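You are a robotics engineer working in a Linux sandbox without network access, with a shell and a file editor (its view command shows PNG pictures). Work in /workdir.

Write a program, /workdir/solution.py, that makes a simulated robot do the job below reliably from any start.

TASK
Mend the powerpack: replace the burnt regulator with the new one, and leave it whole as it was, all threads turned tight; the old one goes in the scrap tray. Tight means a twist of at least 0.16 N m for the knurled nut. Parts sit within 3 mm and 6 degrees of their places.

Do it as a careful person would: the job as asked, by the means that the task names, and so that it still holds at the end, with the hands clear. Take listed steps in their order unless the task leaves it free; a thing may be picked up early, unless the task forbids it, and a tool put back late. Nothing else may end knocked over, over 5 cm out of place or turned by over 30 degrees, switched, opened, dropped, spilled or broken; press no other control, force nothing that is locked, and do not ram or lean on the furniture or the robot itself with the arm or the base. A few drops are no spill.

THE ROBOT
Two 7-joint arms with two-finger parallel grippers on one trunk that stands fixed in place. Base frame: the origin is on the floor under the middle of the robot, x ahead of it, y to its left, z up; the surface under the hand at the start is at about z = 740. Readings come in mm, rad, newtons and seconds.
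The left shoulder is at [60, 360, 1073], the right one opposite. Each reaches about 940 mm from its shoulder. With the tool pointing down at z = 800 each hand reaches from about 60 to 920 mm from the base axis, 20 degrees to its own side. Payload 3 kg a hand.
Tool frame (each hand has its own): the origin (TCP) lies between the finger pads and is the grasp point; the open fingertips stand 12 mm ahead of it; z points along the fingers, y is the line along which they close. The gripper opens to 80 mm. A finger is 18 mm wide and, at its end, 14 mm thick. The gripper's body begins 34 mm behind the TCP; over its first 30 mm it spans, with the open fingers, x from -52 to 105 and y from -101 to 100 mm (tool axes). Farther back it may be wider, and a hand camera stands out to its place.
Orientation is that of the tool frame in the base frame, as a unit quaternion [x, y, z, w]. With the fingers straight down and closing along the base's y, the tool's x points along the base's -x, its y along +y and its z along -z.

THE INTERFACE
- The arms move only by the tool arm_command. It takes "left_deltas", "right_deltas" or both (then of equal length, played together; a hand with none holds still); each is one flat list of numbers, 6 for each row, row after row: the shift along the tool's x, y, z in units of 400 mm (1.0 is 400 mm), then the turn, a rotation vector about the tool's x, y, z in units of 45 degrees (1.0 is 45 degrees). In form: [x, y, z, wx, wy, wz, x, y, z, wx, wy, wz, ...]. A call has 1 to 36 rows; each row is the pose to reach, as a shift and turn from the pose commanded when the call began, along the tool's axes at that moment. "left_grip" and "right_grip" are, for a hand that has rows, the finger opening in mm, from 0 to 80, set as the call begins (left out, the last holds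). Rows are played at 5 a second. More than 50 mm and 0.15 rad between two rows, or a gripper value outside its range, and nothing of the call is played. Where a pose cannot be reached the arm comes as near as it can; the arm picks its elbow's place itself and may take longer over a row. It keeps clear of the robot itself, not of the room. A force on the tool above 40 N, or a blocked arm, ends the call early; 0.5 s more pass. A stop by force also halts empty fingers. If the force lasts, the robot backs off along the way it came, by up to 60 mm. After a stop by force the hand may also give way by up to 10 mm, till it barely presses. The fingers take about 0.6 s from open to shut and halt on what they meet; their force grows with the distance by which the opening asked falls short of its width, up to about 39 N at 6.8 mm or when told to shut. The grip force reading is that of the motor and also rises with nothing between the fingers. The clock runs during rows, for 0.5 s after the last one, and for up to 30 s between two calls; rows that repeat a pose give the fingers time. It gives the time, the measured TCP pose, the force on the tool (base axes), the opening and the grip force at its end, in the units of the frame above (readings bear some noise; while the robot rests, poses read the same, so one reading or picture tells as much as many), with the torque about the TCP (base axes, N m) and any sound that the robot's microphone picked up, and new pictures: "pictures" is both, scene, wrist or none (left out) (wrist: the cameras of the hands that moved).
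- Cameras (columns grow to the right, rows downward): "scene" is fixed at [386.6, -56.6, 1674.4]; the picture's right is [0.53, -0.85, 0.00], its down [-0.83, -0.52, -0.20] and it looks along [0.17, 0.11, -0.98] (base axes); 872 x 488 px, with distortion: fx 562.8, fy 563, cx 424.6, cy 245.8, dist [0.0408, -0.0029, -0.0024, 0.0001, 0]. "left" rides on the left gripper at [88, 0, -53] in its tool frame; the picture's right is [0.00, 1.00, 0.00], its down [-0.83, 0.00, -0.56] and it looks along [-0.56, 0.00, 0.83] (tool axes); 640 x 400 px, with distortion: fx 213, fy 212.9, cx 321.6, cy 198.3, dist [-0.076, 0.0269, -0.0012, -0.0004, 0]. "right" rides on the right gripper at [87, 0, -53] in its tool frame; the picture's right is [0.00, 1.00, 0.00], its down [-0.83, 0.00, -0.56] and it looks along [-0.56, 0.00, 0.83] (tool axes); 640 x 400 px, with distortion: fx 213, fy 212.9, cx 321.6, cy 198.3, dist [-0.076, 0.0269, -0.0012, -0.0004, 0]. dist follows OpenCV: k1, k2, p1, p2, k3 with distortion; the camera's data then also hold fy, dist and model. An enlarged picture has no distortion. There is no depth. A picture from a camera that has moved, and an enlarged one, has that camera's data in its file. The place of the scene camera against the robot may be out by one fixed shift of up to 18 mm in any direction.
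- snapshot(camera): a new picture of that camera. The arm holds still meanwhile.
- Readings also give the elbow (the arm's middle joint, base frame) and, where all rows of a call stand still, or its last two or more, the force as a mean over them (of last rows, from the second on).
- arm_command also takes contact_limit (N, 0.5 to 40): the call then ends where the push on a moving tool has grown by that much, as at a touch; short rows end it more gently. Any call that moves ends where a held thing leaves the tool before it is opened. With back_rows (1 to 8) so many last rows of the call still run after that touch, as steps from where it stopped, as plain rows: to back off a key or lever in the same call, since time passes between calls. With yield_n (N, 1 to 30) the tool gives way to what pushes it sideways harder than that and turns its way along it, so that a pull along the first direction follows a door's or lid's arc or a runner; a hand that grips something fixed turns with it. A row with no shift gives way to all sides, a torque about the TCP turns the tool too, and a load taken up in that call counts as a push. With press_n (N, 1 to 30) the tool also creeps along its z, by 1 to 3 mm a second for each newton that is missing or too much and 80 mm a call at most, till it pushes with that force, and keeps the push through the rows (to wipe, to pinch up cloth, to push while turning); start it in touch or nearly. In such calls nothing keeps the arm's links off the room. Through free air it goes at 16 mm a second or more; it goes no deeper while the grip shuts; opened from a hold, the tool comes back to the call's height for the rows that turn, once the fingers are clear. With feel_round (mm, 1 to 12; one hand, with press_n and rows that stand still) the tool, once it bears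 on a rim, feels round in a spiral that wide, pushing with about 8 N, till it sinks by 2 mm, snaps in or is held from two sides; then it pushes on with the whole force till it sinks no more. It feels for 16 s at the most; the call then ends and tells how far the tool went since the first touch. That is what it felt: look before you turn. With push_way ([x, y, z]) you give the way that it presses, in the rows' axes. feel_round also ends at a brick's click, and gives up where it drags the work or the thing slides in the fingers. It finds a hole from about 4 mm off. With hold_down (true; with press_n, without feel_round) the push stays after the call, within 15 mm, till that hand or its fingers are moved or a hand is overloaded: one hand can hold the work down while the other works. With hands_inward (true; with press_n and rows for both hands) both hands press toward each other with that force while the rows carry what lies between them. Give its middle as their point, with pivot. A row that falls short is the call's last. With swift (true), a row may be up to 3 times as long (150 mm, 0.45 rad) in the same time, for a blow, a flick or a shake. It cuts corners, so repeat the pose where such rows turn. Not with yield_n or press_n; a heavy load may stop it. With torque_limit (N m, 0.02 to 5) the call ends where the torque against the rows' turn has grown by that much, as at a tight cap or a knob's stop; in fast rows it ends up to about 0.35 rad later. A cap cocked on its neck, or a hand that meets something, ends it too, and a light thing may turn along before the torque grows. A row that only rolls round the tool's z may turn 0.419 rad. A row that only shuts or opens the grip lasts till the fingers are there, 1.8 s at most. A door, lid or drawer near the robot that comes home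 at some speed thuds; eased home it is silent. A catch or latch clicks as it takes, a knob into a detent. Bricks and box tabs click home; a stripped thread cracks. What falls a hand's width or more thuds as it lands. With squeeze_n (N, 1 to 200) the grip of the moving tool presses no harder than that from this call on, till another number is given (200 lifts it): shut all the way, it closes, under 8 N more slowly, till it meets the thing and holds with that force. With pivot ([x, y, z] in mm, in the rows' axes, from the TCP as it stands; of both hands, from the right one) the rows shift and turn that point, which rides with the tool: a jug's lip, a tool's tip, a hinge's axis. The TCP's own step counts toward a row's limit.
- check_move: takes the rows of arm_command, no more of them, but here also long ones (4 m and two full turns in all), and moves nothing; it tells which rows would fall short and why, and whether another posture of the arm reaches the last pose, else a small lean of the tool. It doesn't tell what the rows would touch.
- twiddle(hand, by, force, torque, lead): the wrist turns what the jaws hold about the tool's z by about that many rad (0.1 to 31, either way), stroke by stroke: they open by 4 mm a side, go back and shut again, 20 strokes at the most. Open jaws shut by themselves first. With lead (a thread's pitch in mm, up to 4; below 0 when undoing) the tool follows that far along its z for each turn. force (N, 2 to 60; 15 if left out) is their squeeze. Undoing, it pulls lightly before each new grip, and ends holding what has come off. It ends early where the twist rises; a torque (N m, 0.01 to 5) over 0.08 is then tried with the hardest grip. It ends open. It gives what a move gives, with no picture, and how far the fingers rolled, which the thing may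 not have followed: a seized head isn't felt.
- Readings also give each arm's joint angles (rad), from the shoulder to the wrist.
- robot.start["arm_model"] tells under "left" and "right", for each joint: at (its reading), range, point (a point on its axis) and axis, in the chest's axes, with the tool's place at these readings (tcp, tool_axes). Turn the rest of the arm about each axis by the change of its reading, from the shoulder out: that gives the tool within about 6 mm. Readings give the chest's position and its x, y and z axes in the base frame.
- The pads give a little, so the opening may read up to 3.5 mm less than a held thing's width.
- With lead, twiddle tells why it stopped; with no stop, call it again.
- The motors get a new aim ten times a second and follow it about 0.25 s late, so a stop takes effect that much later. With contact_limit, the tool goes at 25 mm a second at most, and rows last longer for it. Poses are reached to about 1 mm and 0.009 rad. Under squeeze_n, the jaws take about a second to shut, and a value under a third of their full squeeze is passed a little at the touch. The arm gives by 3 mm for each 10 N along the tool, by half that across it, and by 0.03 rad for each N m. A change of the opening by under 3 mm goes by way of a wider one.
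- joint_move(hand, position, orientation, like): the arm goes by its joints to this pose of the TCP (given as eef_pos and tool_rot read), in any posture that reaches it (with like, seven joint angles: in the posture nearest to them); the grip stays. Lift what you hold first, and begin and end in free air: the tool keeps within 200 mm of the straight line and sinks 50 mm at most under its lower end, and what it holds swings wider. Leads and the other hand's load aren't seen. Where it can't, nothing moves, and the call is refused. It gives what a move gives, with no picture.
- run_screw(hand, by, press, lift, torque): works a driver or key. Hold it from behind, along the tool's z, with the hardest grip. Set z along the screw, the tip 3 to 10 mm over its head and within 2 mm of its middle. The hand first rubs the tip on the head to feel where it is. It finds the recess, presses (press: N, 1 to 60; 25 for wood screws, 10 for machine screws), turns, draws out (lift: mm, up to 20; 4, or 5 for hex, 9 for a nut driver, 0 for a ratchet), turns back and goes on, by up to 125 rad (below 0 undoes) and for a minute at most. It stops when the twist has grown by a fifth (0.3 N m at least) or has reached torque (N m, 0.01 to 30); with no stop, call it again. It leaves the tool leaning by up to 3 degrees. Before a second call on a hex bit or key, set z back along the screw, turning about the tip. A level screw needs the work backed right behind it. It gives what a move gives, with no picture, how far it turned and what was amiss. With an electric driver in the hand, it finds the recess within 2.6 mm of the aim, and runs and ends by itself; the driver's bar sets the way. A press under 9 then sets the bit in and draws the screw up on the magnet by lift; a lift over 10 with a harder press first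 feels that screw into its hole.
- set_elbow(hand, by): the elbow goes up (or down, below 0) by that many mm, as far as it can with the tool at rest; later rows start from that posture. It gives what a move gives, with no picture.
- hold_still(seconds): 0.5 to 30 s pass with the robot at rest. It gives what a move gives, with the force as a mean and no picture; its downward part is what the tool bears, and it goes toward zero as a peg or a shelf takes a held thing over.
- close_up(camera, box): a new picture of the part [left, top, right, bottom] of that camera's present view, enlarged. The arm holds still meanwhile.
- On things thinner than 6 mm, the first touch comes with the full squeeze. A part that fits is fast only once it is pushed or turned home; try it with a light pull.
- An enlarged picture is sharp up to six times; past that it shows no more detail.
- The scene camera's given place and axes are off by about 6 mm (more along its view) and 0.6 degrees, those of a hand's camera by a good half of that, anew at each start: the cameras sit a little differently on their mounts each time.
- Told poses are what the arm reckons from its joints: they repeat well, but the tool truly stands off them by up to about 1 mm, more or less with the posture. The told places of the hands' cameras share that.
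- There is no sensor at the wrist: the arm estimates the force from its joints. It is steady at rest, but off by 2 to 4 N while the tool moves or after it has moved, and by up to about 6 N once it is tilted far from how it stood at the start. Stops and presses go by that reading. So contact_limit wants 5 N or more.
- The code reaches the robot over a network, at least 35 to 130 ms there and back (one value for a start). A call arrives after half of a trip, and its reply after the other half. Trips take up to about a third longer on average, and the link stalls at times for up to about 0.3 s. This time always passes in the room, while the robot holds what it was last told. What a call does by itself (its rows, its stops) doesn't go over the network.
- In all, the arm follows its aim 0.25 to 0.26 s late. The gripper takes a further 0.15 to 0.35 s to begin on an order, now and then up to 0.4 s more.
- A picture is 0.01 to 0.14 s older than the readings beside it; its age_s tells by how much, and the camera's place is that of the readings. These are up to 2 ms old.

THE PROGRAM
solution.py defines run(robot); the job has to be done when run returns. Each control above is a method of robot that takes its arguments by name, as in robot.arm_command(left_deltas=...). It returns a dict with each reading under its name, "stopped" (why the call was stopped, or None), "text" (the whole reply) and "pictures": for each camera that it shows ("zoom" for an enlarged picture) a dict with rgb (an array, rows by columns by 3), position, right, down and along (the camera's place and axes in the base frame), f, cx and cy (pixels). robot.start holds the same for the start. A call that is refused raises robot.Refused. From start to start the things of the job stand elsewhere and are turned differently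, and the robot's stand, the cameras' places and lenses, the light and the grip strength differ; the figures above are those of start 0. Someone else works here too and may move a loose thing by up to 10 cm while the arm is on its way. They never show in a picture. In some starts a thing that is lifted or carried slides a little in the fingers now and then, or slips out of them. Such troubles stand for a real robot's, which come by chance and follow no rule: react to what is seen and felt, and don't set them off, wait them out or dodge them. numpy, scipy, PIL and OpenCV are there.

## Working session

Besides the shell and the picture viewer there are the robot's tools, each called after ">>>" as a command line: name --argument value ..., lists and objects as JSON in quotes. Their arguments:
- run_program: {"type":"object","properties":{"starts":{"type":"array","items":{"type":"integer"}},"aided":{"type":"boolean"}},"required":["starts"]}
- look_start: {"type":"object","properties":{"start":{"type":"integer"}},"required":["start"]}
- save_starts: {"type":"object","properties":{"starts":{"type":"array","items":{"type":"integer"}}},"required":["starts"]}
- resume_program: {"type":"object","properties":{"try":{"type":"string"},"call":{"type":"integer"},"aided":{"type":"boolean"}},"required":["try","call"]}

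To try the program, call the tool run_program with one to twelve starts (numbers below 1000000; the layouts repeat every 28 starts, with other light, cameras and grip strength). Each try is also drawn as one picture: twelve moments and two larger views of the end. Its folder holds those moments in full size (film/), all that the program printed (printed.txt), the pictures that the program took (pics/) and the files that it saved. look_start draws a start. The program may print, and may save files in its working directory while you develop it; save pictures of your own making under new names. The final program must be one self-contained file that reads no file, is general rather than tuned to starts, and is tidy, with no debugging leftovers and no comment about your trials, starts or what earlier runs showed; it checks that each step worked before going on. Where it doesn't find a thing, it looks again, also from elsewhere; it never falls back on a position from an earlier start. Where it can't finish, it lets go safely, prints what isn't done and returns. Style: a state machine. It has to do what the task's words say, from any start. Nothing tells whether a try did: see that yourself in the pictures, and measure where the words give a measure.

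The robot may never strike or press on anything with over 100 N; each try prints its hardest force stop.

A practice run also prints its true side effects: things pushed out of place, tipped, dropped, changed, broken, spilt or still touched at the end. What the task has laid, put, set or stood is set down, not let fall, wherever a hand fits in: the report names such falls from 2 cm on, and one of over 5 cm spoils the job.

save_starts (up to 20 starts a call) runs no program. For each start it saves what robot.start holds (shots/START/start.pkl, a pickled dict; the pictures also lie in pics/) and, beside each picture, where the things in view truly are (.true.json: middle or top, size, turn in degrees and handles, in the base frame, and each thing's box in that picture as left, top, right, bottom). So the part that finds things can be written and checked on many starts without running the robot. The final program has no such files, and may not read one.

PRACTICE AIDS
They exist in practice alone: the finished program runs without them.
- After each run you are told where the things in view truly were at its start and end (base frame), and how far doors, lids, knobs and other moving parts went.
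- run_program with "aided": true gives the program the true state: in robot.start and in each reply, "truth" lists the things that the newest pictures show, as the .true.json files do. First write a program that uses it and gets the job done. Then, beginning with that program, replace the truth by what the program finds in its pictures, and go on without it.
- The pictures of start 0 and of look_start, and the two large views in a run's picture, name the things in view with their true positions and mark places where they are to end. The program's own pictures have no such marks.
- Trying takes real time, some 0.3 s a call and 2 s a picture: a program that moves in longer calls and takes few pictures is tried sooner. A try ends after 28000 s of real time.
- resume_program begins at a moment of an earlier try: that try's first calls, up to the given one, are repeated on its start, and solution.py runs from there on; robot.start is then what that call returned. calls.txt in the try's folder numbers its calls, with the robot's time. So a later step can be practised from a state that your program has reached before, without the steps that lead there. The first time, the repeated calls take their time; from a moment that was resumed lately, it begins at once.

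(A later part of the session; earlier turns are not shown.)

```bash
cd /workdir && cat dev/src/25_things.py dev/src/35_find.py; cat dev/src/10_geometry.py
```

```text
# ---------------------------------------------------------------- the things

# Colours, as lowest and highest logs of red/green, blue/green and green, less the table's.
GREEN = (-0.12, -0.12, -1.2), (0.11, 0.12, 0.7)
BEIGE = (0.24, -0.25, -0.5), (0.46, 0.0, 0.7)
WHITE = (0.12, 0.0, -0.2), (0.42, 0.35, 0.9)
BLUE = (-0.7, 0.3, -1.2), (0.12, 1.0, 0.4)
RED = (0.8, -0.3, -2.0), (2.2, 0.4, 0.2)
BLACK = (0.12, -0.1, -2.5), (0.38, 0.3, -0.4)
GREY = (0.1, 0.0, -1.4), (0.36, 0.25, 1.2)
BROWN = (0.33, -0.15, -1.6), (0.7, 0.12, -0.2)
YELLOW = (0.35, -1.0, -0.9), (0.75, -0.4, 0.5)

PITCH = 1.0         # of the nut's thread, in mm a turn
THREAD_TURNS = 6    # from where the nut takes the thread to where it bears on the cover
HEIGHT_WORTH = 2.5  # heights are known better than places, so a gap over a thing counts for more
INSIDE = -7.0       # the room of a point that surely lies inside a thing


@dataclass
class Patch:
    """A level rectangle of one colour or, with a border, a band round it of any other."""
    colour: tuple
    centre: tuple
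    size: tuple
    border: float = 0.0

    def kernel(self, yaw, cell):
        reach = int((math.hypot(*self.centre[:2]) + math.hypot(*self.size) / 2 + self.border) / cell) + 1
        steps = np.arange(-reach, reach + 1) * cell
        local = carry(flat_pose(0, 0, 0, -yaw), level_grid(steps, steps))[..., :2] - self.centre[:2]
        beyond = np.max(np.abs(local) - np.divide(self.size, 2), -1)
        cells = (beyond > 0) & (beyond <= self.border) if self.border else beyond <= 0
        return (cells / cells.sum()).astype(np.float32)


@dataclass(eq=False)
class Thing:
    """What a thing looks like, in a frame at the middle of its foot, and where it is."""
    name: str
    size: tuple
    edges: Edges
    patches: list
    solid: Edges = None        # its edges from all sides, for a part that may topple
    blocks: list = None        # (x, y, length, width, top) of the room that it takes up
    handle: tuple = None       # (x, z) of the grasp point, and length and width there
    seat: tuple = None         # its place in the frame of the base
    entry: float = 0.0         # how far over its seat it meets what guides it
    twofold: bool = False      # its outline is the same after half a turn
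    round: bool = False
    pose: np.ndarray = None
    seated: bool = False
    lost: bool = True          # it has to be sought
    fallen: bool = False       # it may lie askew, or on top of something

    def __post_init__(self):
        self.blocks = self.blocks or [(0, 0, *self.size)]

    @property
    def middle(self):
        return UP * self.size[2] / 2

    def corners(self, margin=0.0):
        length, width, height = self.size
        a, b = length / 2 + margin, width / 2 + margin
        return box_points((-a, a), (-b, b), (0, height))

    def underside(self):
        length, width, _ = self.size
        return box_points(spaced(length / 2, 12), spaced(width / 2, 12), [0])

    def core(self):
        """Points well inside the thing."""
        return box_points(*(spaced(extent / 2 - 5, 7) for extent in self.size)) + self.middle

    def as_it_lies(self):
        """A toppled part as a thing of its own that stands about level, and where its top points in that."""
        quarter = math.pi / 2
        hinge = math.atan2(-self.pose[2, 0], self.pose[2, 1])
        hinge = hinge if self.round else round(hinge / quarter) * quarter
        tip = math.atan2(*(self.pose @ flat_pose(0, 0, 0, hinge))[2, 1:3])
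        if abs(tip - round(tip / quarter) * quarter) < 12 * DEG:
            tip = round(tip / quarter) * quarter
        own = make_pose(turn=(tip, 0, 0)) @ flat_pose(0, 0, 0, -hinge)
        points = carry(own, self.solid.at)
        length, width, height = np.ptp(points, axis=0)
        own = shifted(own, -points.min(0) - (length / 2, width / 2, 0))
        handle = 0, self.handle[1] + (height - self.size[2]) / 2, length, width
        return Thing(self.name, (length, width, height), self.solid.moved(own), [], handle=handle,
                     entry=self.entry, round=self.round and abs(tip) == math.pi,
                     pose=self.pose @ inverse(own), fallen=True), own[:3, 2]


def room(points, things):
    """How far the nearest of the points keeps off these things; points lie along the last but one axis."""
    least = np.full(points.shape[:-2], np.inf)
    for thing in things:
        x, y, z = np.moveaxis(carry(inverse(thing.pose), points)[..., None], -2, 0)
        at_x, at_y, length, width, top = np.transpose(thing.blocks)
        beside = np.maximum(np.abs(x - at_x) - length / 2, np.abs(y - at_y) - width / 2)
        gaps = np.maximum(beside, HEIGHT_WORTH * (z - top))
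        least = np.minimum(least, gaps.min((-1, -2)))
    return least


def make_base():
    edges = (rectangle(35.5, 0, 17.7, 79, 70.1, MORE_RED, (12, 10))
             + rectangle(-47.9, 0, 56.3, 16.1, 40, MORE_BLUE, (4, 8))
             + circle(5, 22, 41.85, 4.8, LIGHTER, 12) + circle(5, -22, 41.85, 4.8, LIGHTER, 12)
             + rectangle(0, 0, 11.6, 163.6, 87.6, DARKER, (12, 6), 8, AVERTED))
    patches = [Patch(WHITE, (-48, 0, 56), (14, 36)),
               *(Patch(YELLOW, (-48, 27 * side, 55), (18, 10)) for side in (-1, 1)),
               *(Patch(GREEN, (68, 35 * side, 12), (0, 0), 9) for side in (-1, 1))]
    blocks = [(0, 0, 164, 88, 18), (-48, 0, 48, 72, 57), (5, 0, 13, 57, 42), (-14, 0, 10, 10, 72),
              (46, 0, 42, 6, 45)]
    return Thing("powerpack base", (164, 88, 72), edges, patches, blocks=blocks, handle=(-44, 54, 48, 70))


def make_cover():
    edges = (joined(rectangle(47.35 + 6 * k, 0, 65.7, 2.4, 29.8, DARKER, (1, 5), 0.4) for k in range(-3, 4))
             + rectangle(-56.05, 0, 52.7, 38.1, 30.1, MORE_BLUE, (8, 6))
             + rectangle(0, 0, 52.6, 163.55, 87.55, MORE_RED, (12, 8), 8, AVERTED))
    patches = [Patch(BEIGE, (20, 0, 53), (116, 80)), Patch(WHITE, (-56, 0, 53), (34, 26)),
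               Patch(BEIGE, (-56, 30, 53), (44, 22)), Patch(BEIGE, (-56, -30, 53), (44, 22)),
               Patch(BEIGE, (0, 0, 53), (168, 92), 12)]
    blocks = [(0, 0, 164, 88, 52.7), (47, 0, 50, 40, 66)]
    return Thing("cover", (164, 88, 66), edges, patches, blocks=blocks, handle=(47, 66.8, 50, 40),
                 seat=(0, 0, 12), entry=11)


def make_nut():
    edges = (circle(0, 0, 15, 11.17, DARKER, 36, AVERTED).either_way() + circle(0, 0, 15, 2.9, DARKER, 12)
             + circle(0, 0, 4.2, 11.3, DARKER, 36, FACING))
    collar = circle(0, 0, 0, 7.4, DARKER, 20, FACING)
    solid = (drum_outline(11.3, 4.1, 15, LESS_GREEN) + circle(0, 0, 15, 2.9, DARKER, 12).on_face(UP)
             + circle(0, 0, 0, 3.6, DARKER, 12).on_face(-UP) + collar.either_way().on_face(-UP)
             + crease(collar.at, (collar.out - UP) * 0.7, -UP, LESS_GREEN))
    patches = [Patch(BLACK, (0, 0, 10), (18, 18)), Patch(GREY, (0, 0, 10), (36, 36), 9)]
    return Thing("knurled nut", (23, 23, 15), edges, patches, solid, handle=(0, 14.4, 23, 23),
                 seat=(-13.85, 0, 64.7), entry=7.3, round=True)


def pin_holes(z, tint):
    """The two holes, one wide and one narrow, by which a part goes on the pins of the base."""
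    return circle(18, 0, z, 3.55, tint, 12) + circle(-18, 0, z, 2.38, tint, 10)


def make_sink():
    rows = (-18, -12, -6.2, 6.2, 12, 18)
    fins = joined(rectangle(0, y, 22, 51.8, 1.9, LIGHTER, (6, 1), 0.5) for y in rows)
    holes = pin_holes(5.1, DARKER).between_walls((0, 1, 0))
    seams = joined(line((-22, 19 * side, 5), (22, 19 * side, 5), UP, DARKER, 10).on_face((0, side, 0))
                   for side in (-1, 1)).either_way()
    end = (line((26, -16, 0), (26, 16, 0), -UP, DARKER, 8).on_face((1, 0, 0), 0.15)
           + line((26, -3.5, 5), (26, 3.5, 5), (1, 0, 0), DARKER, 5).between_walls((0, 1, 0)))
    edges = fins + seams + (holes + end + end.moved(HALF_TURN)).either_way()
    plate = rectangle(0, 0, 0, 52, 38, LIGHTER, (9, 7), 2, FACING) + pin_holes(0, DARKER)
    comb = joined(rectangle(13.5, y, 26, 17, 1.9, LIGHTER, (4, 0), 0.5) for y in rows).on_face(UP, 0.7)
    comb = comb.moved(make_pose(turn=(0, -math.pi / 2, 0)))
    solid = (fins.on_face(UP, 0.45) + holes.on_face(UP, 0.75) + seams + plate.on_face(-UP)
             + comb + comb.moved(HALF_TURN) + box_outline((52, 38, 22), LIGHTER).either_way())
    patches = [Patch(GREY, (0, 0, 13), (50, 36)), Patch(GREY, (0, 0, 13), (60, 46), 12)]
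    return Thing("heat sink", (52, 38, 22), edges, patches, solid, handle=(0, 20, 52, 38),
                 seat=(45.7, 0, 37), entry=8, twofold=True)


def make_regulator(name, colour, label_tint, hole_tint, outline_tint):
    top = rectangle(0, 0, 16, 25.1, 26.1, label_tint, (8, 8), 2) + pin_holes(16, hole_tint)
    edges = top + rectangle(0, 0, 16, 52, 34, outline_tint, (8, 5), 3, AVERTED)
    solid = top.on_face(UP) + pin_holes(0, hole_tint).on_face(-UP) + box_outline((52, 34, 16), outline_tint)
    patches = [Patch(colour, (-19, 0, 16), (12, 30)), Patch(colour, (19, 0, 16), (12, 30)),
               Patch(colour, (0, 0, 12), (58, 40), 12)]
    return Thing(name, (52, 34, 16), edges, patches, solid, handle=(0, 18, 52, 34),
                 seat=(45.7, 0, 21), entry=24, twofold=True)


def make_tray():
    edges = (rectangle(0, 0, 24, 130, 100, REDDER, (12, 10), 10, AVERTED)
             + rectangle(0, 0, 1, 126, 97, REDDER, (12, 10), 10, FACING))
    patches = [Patch(RED, (0, 0, 24), (128, 98)), Patch(RED, (0, 0, 1), (124, 94)),
               Patch(RED, (0, 0, 13), (134, 104), 15)]
    blocks = [(x, 0, 4, 100, 25) for x in (-63, 63)] + [(0, y, 130, 4, 25) for y in (-48, 48)]
    blocks.append((0, 0, 130, 100, 4))
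    return Thing("scrap tray", (130, 100, 25), edges, patches, blocks=blocks, twofold=True)


# ---------------------------------------------------------------- finding things

# How far a fit may stray, freedom by freedom.
STANDING = (5, 5, 0.3, 0.003, 0.003, 0.1)   # for a thing that stands on something level
LARGE = (5, 5, 1, 0.003, 0.003, 0.1)        # for such a thing whose size tells its distance
ASKEW = (5, 5, 5, 0.08, 0.08, 0.1)          # for one that need not stand level
TUMBLED = (8, 8, 8, 0.2, 0.2, 0.2)          # and for one that may lie any way up


class Table:
    """The table top; its frame has x along it and y towards the wall behind it."""

    def __init__(self, pose, half):
        self.pose, self.half = pose, np.array(half, float)

    @staticmethod
    def find(views):
        """The rectangle round the largest green area in these views, or None."""
        cell = 4
        grid = level_grid(np.arange(-200, 1400, cell), np.arange(-1100, 1100, cell)) + UP * TABLE_Z
        green = np.max([view.likeness(GREEN, grid) for view in views], 0) > 0.5
        green = cv2.morphologyEx(green.astype(np.uint8), cv2.MORPH_OPEN, np.ones((5, 5)))
        count, labels, sizes, _ = cv2.connectedComponentsWithStats(green)
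        if count < 2 or sizes[1:, cv2.CC_STAT_AREA].max() * cell ** 2 < 1e5:
            return None
        top = grid[labels == 1 + np.argmax(sizes[1:, cv2.CC_STAT_AREA])][:, :2]
        middle, (length, width), angle = cv2.minAreaRect(top.astype(np.float32))
        if length < width:
            length, width, angle = width, length, angle + 90
        pose = flat_pose(*middle, TABLE_Z, angle * DEG)
        if pose[:2, 1] @ middle < 0:
            pose = spun(pose, math.pi)
        table = Table(pose, (length / 2, width / 2))
        for view in views:
            table.refine(view)
        return table

    def refine(self, view):
        """Match the edge along the wall, where this view shows it from near enough."""
        a, b = self.half
        edge = line((20 - a, b, 0), (a - 20, b, 0), (0, 1, 0), GREENER, 120)
        fit = view.fit(edge, self.pose, (0.01, 4, 0.01, 1e-5, 1e-5, 0.005), reaches=(10, 6, 4, 3))
        if fit.matched >= 25:
            self.pose = fit.pose

    def local(self, points):
        return carry(inverse(self.pose), points)

    def to_wall(self, points):
        return self.half[1] + 2 - self.local(points)[..., 1]

    def off_wall(self, pose, points, keep):
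        """The pose, moved off the wall till these points, which go with it, keep that far from it."""
        return shifted(pose, self.pose[:3, 1] * min(self.to_wall(points).min() - keep, 0))

    def to_rim(self, points):
        return np.min(self.half - np.abs(self.local(points)[..., :2]), -1)

    def grid(self, cell, margin=0.0):
        xs, ys = (np.arange(-half - margin, half + margin, cell) for half in self.half)
        return carry(self.pose, level_grid(xs, ys))


def sightings(view, thing, table, foot, others):
    """Scores and rough poses where the view's colours suggest the thing, with its foot that high."""
    cell = 3
    grid = table.grid(cell, 30)
    layers = [view.likeness(patch.colour, grid + UP * (foot + patch.centre[2]), 0.25)
              for patch in thing.patches]
    yaws = [0] if thing.round else np.arange(0, 180 if thing.twofold else 360, 7.5) * DEG
    scores = np.ones((len(yaws),) + grid.shape[:2], np.float32)
    for score, yaw in zip(scores, yaws):
        for patch, layer in zip(thing.patches, layers):
            share = cv2.filter2D(layer, -1, patch.kernel(yaw, cell))
            score *= 1 - share if patch.border else share
    best, found = scores.max(0) * (table.to_rim(grid) > 0), []
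    if thing.seat and not thing.seated:
        # A loose part lies inside nothing, and off the table only where something bears it.
        best *= room(grid[..., None, :] + UP * foot + thing.middle, others) > INSIDE
        best *= not foot or room(grid[..., None, :], others) < 20
    for _ in range(3):
        cell_at = np.unravel_index(np.argmax(best), best.shape)
        if best[cell_at] < 0.15:
            break
        yaw = yaw_of(table.pose) + yaws[np.argmax(scores[(slice(None), *cell_at)])]
        found.append((float(best[cell_at]), flat_pose(*grid[cell_at][:2], TABLE_Z + foot, yaw)))
        best[np.linalg.norm(grid - grid[cell_at], axis=2) < thing.size[1] / 2 + 15] = 0
    return found


def match(view, thing, guess, doubt):
    """The fit of a thing whose outline lies within doubt (mm) of where the guess puts it."""
    slack = ASKEW if thing.fallen else LARGE if thing.size[0] > 150 else STANDING
    turns = [0] if thing.round else spaced(doubt, 1.6) / (thing.size[0] / 2)
    shifts = box_points(spaced(doubt, 1.6), spaced(doubt, 1.6), [0]) @ guess[:3, :3].T
    starts = [shifted(pose, shift) for turn in turns for pose in [spun(guess, turn)] for shift in shifts]
    fit = view.best_fit(thing.edges, guess, starts, (*slack[:5], 1e-4) if thing.round else slack)
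    if thing.twofold and thing.seat and not thing.seated:
        # Only its two holes, one wide and one narrow, tell which way round it lies.
        reverse = view.fit(thing.edges, fit.pose @ HALF_TURN, slack)
        if reverse.matched >= fit.matched + 7:
            return reverse
    return fit


def recognise(view, thing, guess):
    """The best fit of a fallen part that shows where the guess puts its middle, whichever way up."""
    if thing.round:
        tips = [(tip, 0) for tip in range(0, 181, 30)]
    else:
        tips = [(90, 0), (0, 90), (0, -90), *((over + x, y) for over in (0, 180)
                                              for x, y in ((0, 0), (20, 0), (0, 20), (0, -20)))]
    edges, middle = thing.solid.moved(make_pose(-thing.middle)), carry(guess, thing.middle)
    sight = (view.pose[:3, 3] - middle) / (view.pose[2, 3] - middle[2])

    def fit_from(start):
        return view.fit(edges, view.fit(edges, start, TUMBLED, (3.5, 3, 2.5, 2, 1.5)).pose, TUMBLED)

    fits = []
    for tip in tips:
        turns = [Rotation.from_euler("xyz", (*tip, yaw), degrees=True)
                 for yaw in range(0, 360, 20 if thing.round else 8)]
        taller = np.ptp(turns[0].apply(edges.at)[:, 2]) - np.ptp((edges.at @ guess[:3, :3].T)[:, 2])
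        places = middle + sight * taller / 2 + box_points(spaced(10, 2.5), spaced(10, 2.5), [0])
        starts = []
        for turn in turns:
            poses = poses_at(places, [make_pose(turn=turn.as_rotvec())])
            scores = view.contrast(edges, poses, 1.7)
            starts.append((scores.max(), poses[np.argmax(scores)]))
        fits += [fit_from(start) for _, start in sorted(starts, key=lambda start: -start[0])[:5]]
    # The guess stands unless another way up fits clearly better.
    own, other = fit_from(guess @ make_pose(thing.middle)), max(fits, key=lambda fit: fit.merit)
    best = own if own.convincing and own.merit > other.merit - 3 else other
    return replace(best, pose=best.pose @ make_pose(-thing.middle))
"""Mend the powerpack: swap its burnt regulator for the new one.

A state machine undoes the nut, lays cover and heat sink aside, moves the burnt
regulator to the scrap tray, seats the new one and builds the pack up again.
Every thing is found with the cameras right before it is handled, and every
step is checked before the next one begins.

Lengths are in mm, angles in rad, and a pose is a 4 x 4 matrix.
"""
import math
from contextlib import suppress
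from dataclasses import dataclass, replace
from enum import Enum
from functools import cached_property, lru_cache
from itertools import combinations, product

import cv2
import numpy as np
from scipy.spatial.transform import Rotation

DEG = math.pi / 180
UP = np.array([0.0, 0.0, 1.0])
HALF_TURN = np.diag([-1.0, -1.0, 1.0, 1.0])
TABLE_Z = 740.0


class Setback(Exception):
    """A step did not work; its state is entered anew."""


# ---------------------------------------------------------------- geometry

def make_pose(place=(0, 0, 0), turn=(0, 0, 0)):
    """The pose with this place and this rotation vector."""
    pose = np.eye(4)
    pose[:3, :3] = cv2.Rodrigues(np.array(turn, float))[0]
    pose[:3, 3] = place
    return pose


def flat_pose(x, y, z, yaw=0.0):
    return make_pose((x, y, z), (0, 0, yaw))


def tool_down(place, yaw):
    """A tool pose with the fingers straight down and its x along the heading yaw."""
    return flat_pose(*place, yaw) @ np.diag([1.0, -1.0, -1.0, 1.0])


def inverse(pose):
    back = np.eye(4)
    back[:3, :3] = pose[:3, :3].T
    back[:3, 3] = -pose[:3, :3].T @ pose[:3, 3]
    return back


def carry(pose, points):
    """Points given in the pose's frame, in the frame that the pose is given in."""
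    return np.asarray(points, float) @ pose[:3, :3].T + pose[:3, 3]


def shifted(pose, by):
    moved = pose.copy()
    moved[:3, 3] += by
    return moved


def at_height(pose, z):
    return shifted(pose, UP * (z - pose[2, 3]))


def spun(pose, angle):
    """The pose turned about the vertical through its own origin."""
    turned = flat_pose(0, 0, 0, angle) @ pose
    turned[:3, 3] = pose[:3, 3]
    return turned


def turn_of(pose):
    return Rotation.from_matrix(pose[:3, :3]).as_rotvec()


def offset(start, end):
    """Shift and rotation vector from one pose to another, in the first one's axes."""
    step = inverse(start) @ end
    return np.r_[step[:3, 3], turn_of(step)]


def yaw_of(pose):
    return math.atan2(pose[1, 0], pose[0, 0])


def tilt_of(pose):
    return math.acos(np.clip(pose[2, 2], -1, 1))


def levelled(pose, z):
    return flat_pose(pose[0, 3], pose[1, 3], z, yaw_of(pose))


def wrap(angle):
    return (angle + math.pi) % (2 * math.pi) - math.pi


def apart(one, other):
    """The level distance between two poses."""
    return float(np.linalg.norm(one[:2, 3] - other[:2, 3]))


def heading(angle):
    return np.array([math.cos(angle), math.sin(angle), 0.0])


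def box_points(xs, ys, zs):
    return np.stack(np.meshgrid(xs, ys, zs, indexing="ij"), -1).reshape(-1, 3).astype(float)


def level_grid(xs, ys):
    """Points at height zero, in rows along x and columns along y."""
    return box_points(xs, ys, [0]).reshape(len(xs), len(ys), 3)


def spaced(half, step):
    """Even steps from -half to half, none longer than step."""
    return np.linspace(-half, half, math.ceil(2 * half / step) + 1)


def poses_at(places, turns):
    """Each of the turns at each of the places."""
    poses = np.tile(np.array(turns), (len(places), 1, 1, 1))
    poses[..., :3, 3] = places[:, None]
    return poses.reshape(-1, 4, 4)


def carry_all(poses, points):
    return points @ poses[:, :3, :3].transpose(0, 2, 1) + poses[:, None, :3, 3]
```

```bash
cd /workdir && cat dev/src/40_arm.py; cat dev/ex_test.py; cat dev/drops.py; grep -h "left the tool\|slipped" runs/*/printed.txt | grep -i cover | sed 's/stopped in row.*//' | sort | uniq -c
```

```text
# ---------------------------------------------------------------- the arms

ROW_UNITS = np.array([400.0] * 3 + [math.pi / 4] * 3)
MOUNT = make_pose((86.65, 0, -52.8), Rotation.from_matrix(
    [[0, -0.8269, -0.5624], [1, 0, 0], [0, -0.5624, 0.8269]]).as_rotvec())
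WRIST_BACK, WRIST_ASIDE = 207.0, 88.0
UPPER_ARM, FOREARM, FOREARM_KINK = 326.6, 392.8, 12 * DEG
WRIST_NEAR, WRIST_EASY, WRIST_LIMIT = 260.0, 670.0, 706.0
MOST_ACROSS = 51 * DEG      # how far an arm readily reaches across the trunk
MOST_EXCESS = 3.5           # how far the told height of a tool may be out
ELBOW_UP = [0, 0, 0, 2.4, 0, 1, 0]


def finger_edges(gap):
    """The edges of the dark finger pads, in the tool's frame."""
    edges = []
    for side in (-1, 1):
        def at(x, y, z):
            return x, side * (gap / 2 + y), z
        edges += [line(at(8.75, 2, 9.68), at(8.75, 7.5, 9.83), (0, 0, 1), DARKER, 5),
                  line(at(8.75, 9.46, 7), at(8.75, 9.46, -4), (0, side, 0), DARKER, 8),
                  line(at(6, 8.05, -5.78), at(-7, 8.05, -5.78), (0, side, 0), DARKER, 7),
                  line(at(-8.75, 1.5, -5.32), at(-8.75, 6.2, -5.44), (-1, 0, 0), DARKER, 5)]
    return joined(edges)


def hand_bodies(gap):
    """The convex parts of the hand that its own camera sees."""
    bodies = [box_points((-35, 35), (-101, 101), (-34, -45))]
    for side in (-1, 1):
        pad = box_points((-10, 10), side * (gap / 2 + np.array([-0.5, 15.5])), (-7, 11.5))
        root = box_points((-13, 13), side * (gap / 2 + np.array([8, 32])), [-36])
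        bodies += [pad, np.vstack([pad[np.abs(pad[:, 1]) > gap / 2 + 5], root])]
    return bodies


@lru_cache
def hand_points(gap, side):
    """Points all over the outside of the left (1) or right (-1) hand and its wrist, in the tool's frame."""
    points = [box_points((-30, -15, 0, 15, 30), spaced(84, 12), [-34]),
              box_points((-30, 30), spaced(84, 21), (-60, -95)),
              box_points((-15, 0, 15), (-101, -92, 92, 101), (-34, -75)),
              box_points(np.linspace(45, 105, 6), spaced(21, 12), [-41]), box_points([105], (-21, 21), [-75]),
              box_points((-52, -41), (-20, 0, 20), [-45]), box_points([-52], (-20, 0, 20), (-70, -95)),
              carry(flat_pose(0, 0, 0, side * 135 * DEG), box_points((66, 88), (-22, 0, 22), (-105, -165)))]
    points += [[radius * heading(k * 30 * DEG) + UP * z for k in range(12)]
               for radius, z in ((55, -120), (65, -207), (55, -260))]
    for outward, z in ((0, 12), (5, 12), (10, 12), (14.5, 12), (16.5, -6), (22, -20), (27, -34)):
        points.append(box_points(spaced(9, 6), (-gap / 2 - outward, gap / 2 + outward), [z]))
    return np.vstack(points)


def path(start, end, step, turn=0.14, spin=None):
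    """Even poses from start (left out) to end; spin is the turn about the vertical on the way."""
    spin = wrap(yaw_of(end) - yaw_of(start)) if spin is None else spin
    shift, lean = end[:3, 3] - start[:3, 3], offset(start, spun(end, -spin))[3:]
    count = max(1, math.ceil(np.linalg.norm(shift) / step),
                math.ceil((abs(spin) + np.linalg.norm(lean)) / turn))
    return [shifted(spun(start @ make_pose(turn=lean * part), spin * part), shift * part)
            for part in np.arange(1, count + 1) / count]


class Arm:
    """One arm with its gripper and camera."""

    def __init__(self, robot, hand):
        self.robot, self.hand, self.reading = robot, hand, robot.start
        model = robot.start["arm_model"][hand]
        self.shoulder = np.add(robot.start["chest position"], model["point"][0])
        self.side = np.sign(self.shoulder[1])
        self.rolls = np.sort(np.multiply(model["range"][6], np.sign(model["axis"][6][2])))
        self.excess = 0.0           # how far the tool truly stands over its told height
        self.aim = self.pose        # where the tool settles under the present command
        self.settled = 1            # free moves that this estimate rests on
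        self.mount = MOUNT          # how the camera truly sits on the tool
        self.told = inverse(MOUNT)  # the tool's pose in the frame that the pictures are told in
        self.told[:3, 3] = carry(inverse(camera_pose(robot.start["pictures"][hand])), self.pose[:3, 3])
        self.load = None            # the thing in the fingers
        self.held = None            # its pose in the tool's frame
        self.width = None           # the opening that it gave
        self.shut = False
        self.parked = False

    @property
    def pose(self):
        turn = Rotation.from_quat(self.reading[self.hand + "_tool_rot"]).as_rotvec()
        return make_pose(self.reading[self.hand + "_eef_pos"] + UP * self.excess, turn)

    @property
    def gap(self):
        return self.reading[self.hand + "_finger_gap"]

    @property
    def elbow(self):
        return self.reading[self.hand + "_elbow"]

    @property
    def twisted(self):
        """Whether many moves have wound up the upper arm or the forearm about its own axis."""
        joints = self.reading[self.hand + "_joint angles"]
        return abs(joints[2]) > 0.9 or abs(joints[4]) > 1.8

    def holds(self):
        """Whether the load is still between the fingers."""
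        return abs(self.gap - self.width) < 3

    # ------------------------------------------------------------ reach

    def posture(self, tools):
        """For one tool pose or many: the wrist's distance from the shoulder, and its roll."""
        x, y, z = np.einsum("...ij,...i->j...", tools[..., :3, :3], self.shoulder - tools[..., :3, 3])
        middle = self.rolls.mean()
        return np.hypot(np.hypot(x, y) - WRIST_ASIDE, z + WRIST_BACK), middle + wrap(np.arctan2(y, x) - middle)

    def bend(self, tools):
        """How far the hand is bent down from the line of the forearm, with the elbow up."""
        x, y, z = np.moveaxis(tools[..., :3, 3] - self.shoulder, -1, 0)
        out = np.hypot(x, y)
        slope = np.arctan2(-tools[..., 2, 2], (tools[..., 0, 2] * x + tools[..., 1, 2] * y) / out)
        ahead = out - WRIST_BACK * np.cos(slope) - WRIST_ASIDE * np.sin(slope)
        below = -z - WRIST_BACK * np.sin(slope) + WRIST_ASIDE * np.cos(slope)
        reach = np.hypot(ahead, below)
        inner = np.arccos(np.clip((reach ** 2 + FOREARM ** 2 - UPPER_ARM ** 2) / (2 * reach * FOREARM), -1, 1))
        return slope - np.arctan2(below, ahead) - inner - FOREARM_KINK

    def strain(self, tools):
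        """A cost that grows towards the limits of the arm, and is infinite beyond them."""
        reach, roll = self.posture(tools)
        spare = np.minimum(roll - self.rolls[0], self.rolls[1] - roll)
        cost = (((reach - np.clip(reach, WRIST_NEAR, WRIST_EASY)) / 10) ** 2
                + (np.maximum(0.2 - self.bend(tools), 0) / 0.1) ** 2
                + 0.4 * np.abs(roll) + 8 * np.maximum(0.7 - spare, 0))
        x, y, _ = np.moveaxis(tools[..., :3, 3] - self.shoulder, -1, 0)
        own_side = self.side * tools[..., 1, 3] > -25
        cost += np.where(np.arctan2(-self.side * y, x) < MOST_ACROSS, 0, np.where(own_side, 40, np.inf))
        return np.where((reach < WRIST_LIMIT) & (spare > 0.25), cost, np.inf)

    def drawn_in(self, tool, reach):
        """The tool pose, moved towards the shoulder as far as the wrist lies beyond that reach."""
        x, y, _ = self.shoulder - tool[:3, 3]
        return shifted(tool, heading(math.atan2(y, x)) * max(self.posture(tool)[0] - reach, 0))

    def spin_between(self, start, end):
        """The turn about the vertical from one tool pose to another that the wrist can make."""
        roll = self.posture(end)[1] - self.posture(start)[1]
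        return roll + wrap(yaw_of(end) - yaw_of(start) - roll)

    def hull(self, tool, gap):
        """Points all over the hand at that pose and opening."""
        return carry(tool, hand_points(round(gap), self.side))

    def bulk(self, tool):
        """Points all over the hand and what it holds now, at that pose."""
        points = self.hull(tool, self.gap)
        return np.vstack([points, carry(tool @ self.held, self.load.corners())]) if self.load else points

    # ------------------------------------------------------------ moves

    def play(self, poses, grip=None, free=True, **options):
        """Pass through these poses; False if the arm stopped short. Free: nothing is touched."""
        if grip is not None:
            options[self.hand + "_grip"], self.shut = float(grip), grip == 0
        while poses:
            rows = np.array([offset(self.aim, pose) for pose in poses[:36]])
            count = 1 + np.argmax(np.append(np.linalg.norm(rows[:-1, 3:], axis=1) > 2.7, True))
            options[self.hand + "_deltas"] = (rows[:count] / ROW_UNITS).ravel().tolist()
            self.reading = self.robot.arm_command(**options)
            options.pop(self.hand + "_grip", None)
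            self.aim, poses = poses[count - 1], poses[count:]
            miss = offset(self.aim, self.pose)
            short = np.linalg.norm(miss[:3]) > 8 or np.linalg.norm(miss[3:]) > 0.1
            if self.reading["stopped"] or short or "press_n" in options:
                self.aim, self.settled = self.pose, 0
                return not self.reading["stopped"] and (not short or "press_n" in options)
            if free:
                self.settled = min(self.settled + 1, 4)
                self.aim = self.aim @ make_pose(miss[:3] / self.settled, miss[3:] / self.settled)
        return True

    def move(self, goal, step=40.0, **options):
        return self.play(path(self.aim, goal, step), **options)

    def rise(self, by, step=15.0, **options):
        return self.move(shifted(self.aim, UP * by), step, **options)

    def set_fingers(self, gap, **options):
        self.play([self.aim], grip=gap, free=False, **options)

    def roll(self, angle, turn=0.4, **options):
        """Turn the tool about its own z; a positive angle tightens."""
        count = math.ceil(abs(angle) / turn)
        return self.play([self.aim @ flat_pose(0, 0, 0, angle * (k + 1) / count) for k in range(count)],
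                         **options)

    def untwist(self):
        """Take a plain posture with the elbow up, nearer the shoulder if need be; the tool swings about."""
        for nearer in (0, 80, 160, 240):
            place = self.drawn_in(self.pose, self.posture(self.pose)[0] - nearer)[:3, 3]
            with suppress(self.robot.Refused):
                self.reading = self.robot.joint_move(hand=self.hand, position=place.tolist(), like=ELBOW_UP,
                                                     orientation=self.reading[self.hand + "_tool_rot"])
                self.aim, self.settled = self.pose, 1
                return

    def raise_elbow(self):
        with suppress(self.robot.Refused):
            self.reading = self.robot.set_elbow(hand=self.hand, by=100)
            self.aim, self.settled = self.pose, 1

    # ------------------------------------------------------------ the camera

    def calibrate(self):
        """Learn from an enlarged picture of the fingers how the camera truly sits on the hand."""
        picture = self.robot.close_up(camera=self.hand, box=[150, 180, 490, 392])["pictures"]["zoom"]
        edges = finger_edges(self.gap).moved(inverse(MOUNT))
        starts = [make_pose(shift) for shift in box_points(spaced(8, 1.6), spaced(8, 1.6), spaced(16, 2))]
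        slack = (2.5, 2.5, 4, 0.0035, 0.0035, 0.0035)
        fit = View(picture, np.eye(4)).best_fit(edges, np.eye(4), starts, slack, step=1.5)
        if fit.share > 0.6:
            self.mount = MOUNT @ inverse(fit.pose)
        return fit.share > 0.6

    def learn_height(self, seen, true):
        """Correct the tool's reckoned height by a thing that was seen at another height than its true one."""
        by = np.clip(self.excess + true - seen, -MOST_EXCESS, MOST_EXCESS) - self.excess
        self.excess, self.aim = self.excess + by, shifted(self.aim, UP * by)

    def view(self, picture, load_hidden=True):
        tool = shifted(camera_pose(picture) @ self.told, UP * self.excess)
        view = View(picture, tool @ self.mount, tool)
        for body in hand_bodies(self.gap):
            view.hide(carry(tool, body))
        if self.load and load_hidden:
            view.hide(carry(tool @ self.held, self.load.corners(1.5)))
        return view

    def snapshot(self):
        return self.view(self.robot.snapshot(camera=self.hand)["pictures"][self.hand])

    def zoom(self, points):
        """An enlarged picture of these points, or None where they lie outside the camera's field."""
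        lens = Lens(self.robot.start["pictures"][self.hand])
        pixels = lens.pixels(carry(inverse(self.pose @ self.mount), points))
        pixels = pixels[pixels[:, 0] > -1e3]
        if not len(pixels):
            return None
        low, high = np.clip(pixels.min(0), 0, lens.size), np.clip(pixels.max(0), 0, lens.size)
        if np.min(high - low) < 8:
            return None
        half = np.max(np.append((high - low) / lens.size, 1 / 6)) * lens.size / 2
        middle = np.clip((low + high) / 2, half, lens.size - half)
        box = np.r_[middle - half, middle + half].round().astype(int).tolist()
        return self.robot.close_up(camera=self.hand, box=box)["pictures"]["zoom"]
import sys; sys.path.insert(0,'/workdir/dev')
from rec_test import *
def ex(f):
    d=pickle.load(open(f,'rb')); sc=Scene([]); th={t.name:t for t in sc.things}[d['thing']]
    t=d['truth'][th.name]; c=np.array(t['centre']); v=mk(d,d['pic']); t0=time.time()
    b=recognise(v,th,d['pose']); u=carry(d['pose'],th.middle)-v.pose[:3,3]; u/=np.linalg.norm(u)
    img=d['pic']['rgb'][...,::-1].copy(); sh,n,_,fo,good=v.find_edges(th.solid,b.pose,0.5); good=good>.025
    for a,g in zip(v.pixels(carry(b.pose,th.solid.at[sh])),good): cv2.circle(img,tuple(a.round().astype(int)),3,(0,255,0) if g else (0,0,255),-1)
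    cv2.putText(img,f[14:-4],(4,24),0,0.8,(0,255,255),2)
    return dict(f=f,name=th.name,ray=np.linalg.norm(np.cross(c-v.pose[:3,3],u)),err=np.linalg.norm(carry(b.pose,th.middle)-c),tilt=tilt_of(b.pose)/DEG,true=t['tilt'],share=b.share,shown=b.shown,merit=b.merit,img=cv2.resize(img,(400,250)),t=time.time()-t0,col=np.round(lookup(v.colours,v.pixels(c[None]))[0],2))
if __name__=='__main__':
    R=Pool(2).map(ex,sorted(glob.glob(sys.argv[1])))
    for r in R:
        if r['ray']<25 or r['share']>.55: print(r['f'][5:-4],r['name'][:6],'ray %.0f err %.0f tilt %.0f/%d share %.2f/%d merit %.0f %.1fs'%tuple(r[k] for k in('ray','err','tilt','true','share','shown','merit','t')),r['col'] if r['ray']<25 else 'FALSE')
    print(len(R),'pictures')
    ims=[r['img'] for r in R if r['ray']<25 or r['share']>.6][:16]
    while len(ims)%4: ims.append(ims[0]*0)
    if ims: cv2.imwrite('view/m.png',np.vstack([np.hstack(ims[k:k+4]) for k in range(0,len(ims),4)]))


import random as _random
_drop = dict(rows=None)
_play = Arm.play
def _play2(self, poses, grip=None, free=True, **o):
    if self.load and _drop["rows"] is not None and grip is None:
        k = _drop["rows"]
        if k < len(poses):
            _drop["rows"] = None
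            if k: _play(self, poses[:k], None, free, **o)
            _say("DROP", self.load.name, "foot at", _r((self.pose @ self.held)[:3, 3]))
            _play(self, poses[k:k + 4], round(self.gap + 3.6), free, **o)
            _play(self, [self.aim] * 3, 0, False)
            return False
        _drop["rows"] -= len(poses)
    return _play(self, poses, grip, free, **o)
Arm.play = _play2

def _record(job, arm, part, tag):
    t = _truth[_NAMES.get(part.name, part.name)]
    k = dict(thing=part.name, mount=arm.mount, gap=arm.gap, table=(job.scene.table.pose, job.scene.table.half), poses={x.name: (x.pose, x.seated, x.lost) for x in job.scene.things})
    arm.snapshot(); wide = _now["pic"]; t = _truth[_NAMES.get(part.name, part.name)]
    r = 22 if part.round else max(part.size) / 2 + 14
    if arm.zoom(box_points((-r, r), (-r, r), (-15, 15)) + t["centre"]) is not None: _keep("fall_" + tag, wide=wide, **k)

def _drops(job, part, spots, times):
    scene = job.scene
    for _ in range(times):
        try:
            job.locate(part)
            _drop["rows"] = _random.randint(3, 20)
            arm, goal = job.fetch(part, spots, is_upright if part is not scene.old else lambda g: True)
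            job.travel(arm, job.hover(arm, goal @ inverse(arm.held)))
            _drop["rows"] = 1; job.descend(arm, goal, 30)
        except Setback: pass
        _drop["rows"] = None
        try:
            job.let_go(); arm = next(a for a in job.arms if not a.parked)
            job.robot.snapshot(camera="scene"); arm.snapshot()
            t = _truth[_NAMES.get(part.name, part.name)]
            _record(job, arm, part, part.name[:3])
            job.travel(arm, scene.lookout(arm, 0)); _record(job, arm, part, part.name[:3])
            t = _truth[_NAMES.get(part.name, part.name)]
            _say("FELL", part.name, t); print("FELL", part.name[:7], "tilt", t["tilt"], "z", t["foot_top_z"])
            if t["tilt"] > 6:
                if t["centre"][2] > 730:
                    x, y, _ = arm.shoulder - t["centre"]
                    for turn in (-50, 50):
                        tool = tool_down(np.add(t["centre"], (0, 0, 100)), math.atan2(y, x) + turn * DEG)
                        tool = arm.drawn_in(tool, 690); tool = shifted(tool, scene.table.pose[:3, 1] * min(scene.table.to_wall(carry(tool, arm.points())).min() - 20, 0))
                        job.travel(arm, job.above(arm, tool), 60); _record(job, arm, part, part.name[:3])
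                job.locate(part)
        except Setback as e:
            print("LOST", part.name, e); return False
    return True

def run(robot):
    global _log
    _log = open("log.txt", "w"); _now["t0"] = _time.time(); _random.seed(str(robot.start["left_eef_pos"]))
    job = Job(_Robot(robot)); scene = job.scene
    try:
        job.survey(); job.make_room(); job.undo_nut()
        if _drops(job, scene.nut, scene.seat_spots, 4): job.lay_aside(scene.nut, scene.nut_spots)
        job.lift_cover(); job.lift_sink()
        _drops(job, scene.old, scene.tray_spots, 3)
        _drops(job, scene.new, scene.seat_spots, 3)
        _drops(job, scene.sink, scene.seat_spots, 3)
        _drops(job, scene.cover, scene.seat_spots, 2)
    except Setback as e: print("END", e)
    _say("END")
      1 Setback (lay the cover aside): the left arm stopped lifting the cover: 
      1 Setback while trying to lay the cover aside: the cover has slipped from the fingers.
      1 Setback while trying to lay the cover aside: the left arm stopped lifting the cover: 
      1 Setback while trying to lay the cover aside: the left arm stopped lowering the cover: 
      2 Setback while trying to lay the cover aside: the right arm stopped lifting the cover: 
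      1 Setback while trying to seat the cover: the cover has slipped from the fingers.
      1 Setback while trying to seat the cover: the right arm stopped lifting the cover: 
      1 Setback while trying to start the nut on its thread: the left arm stopped lifting the cover: 
```

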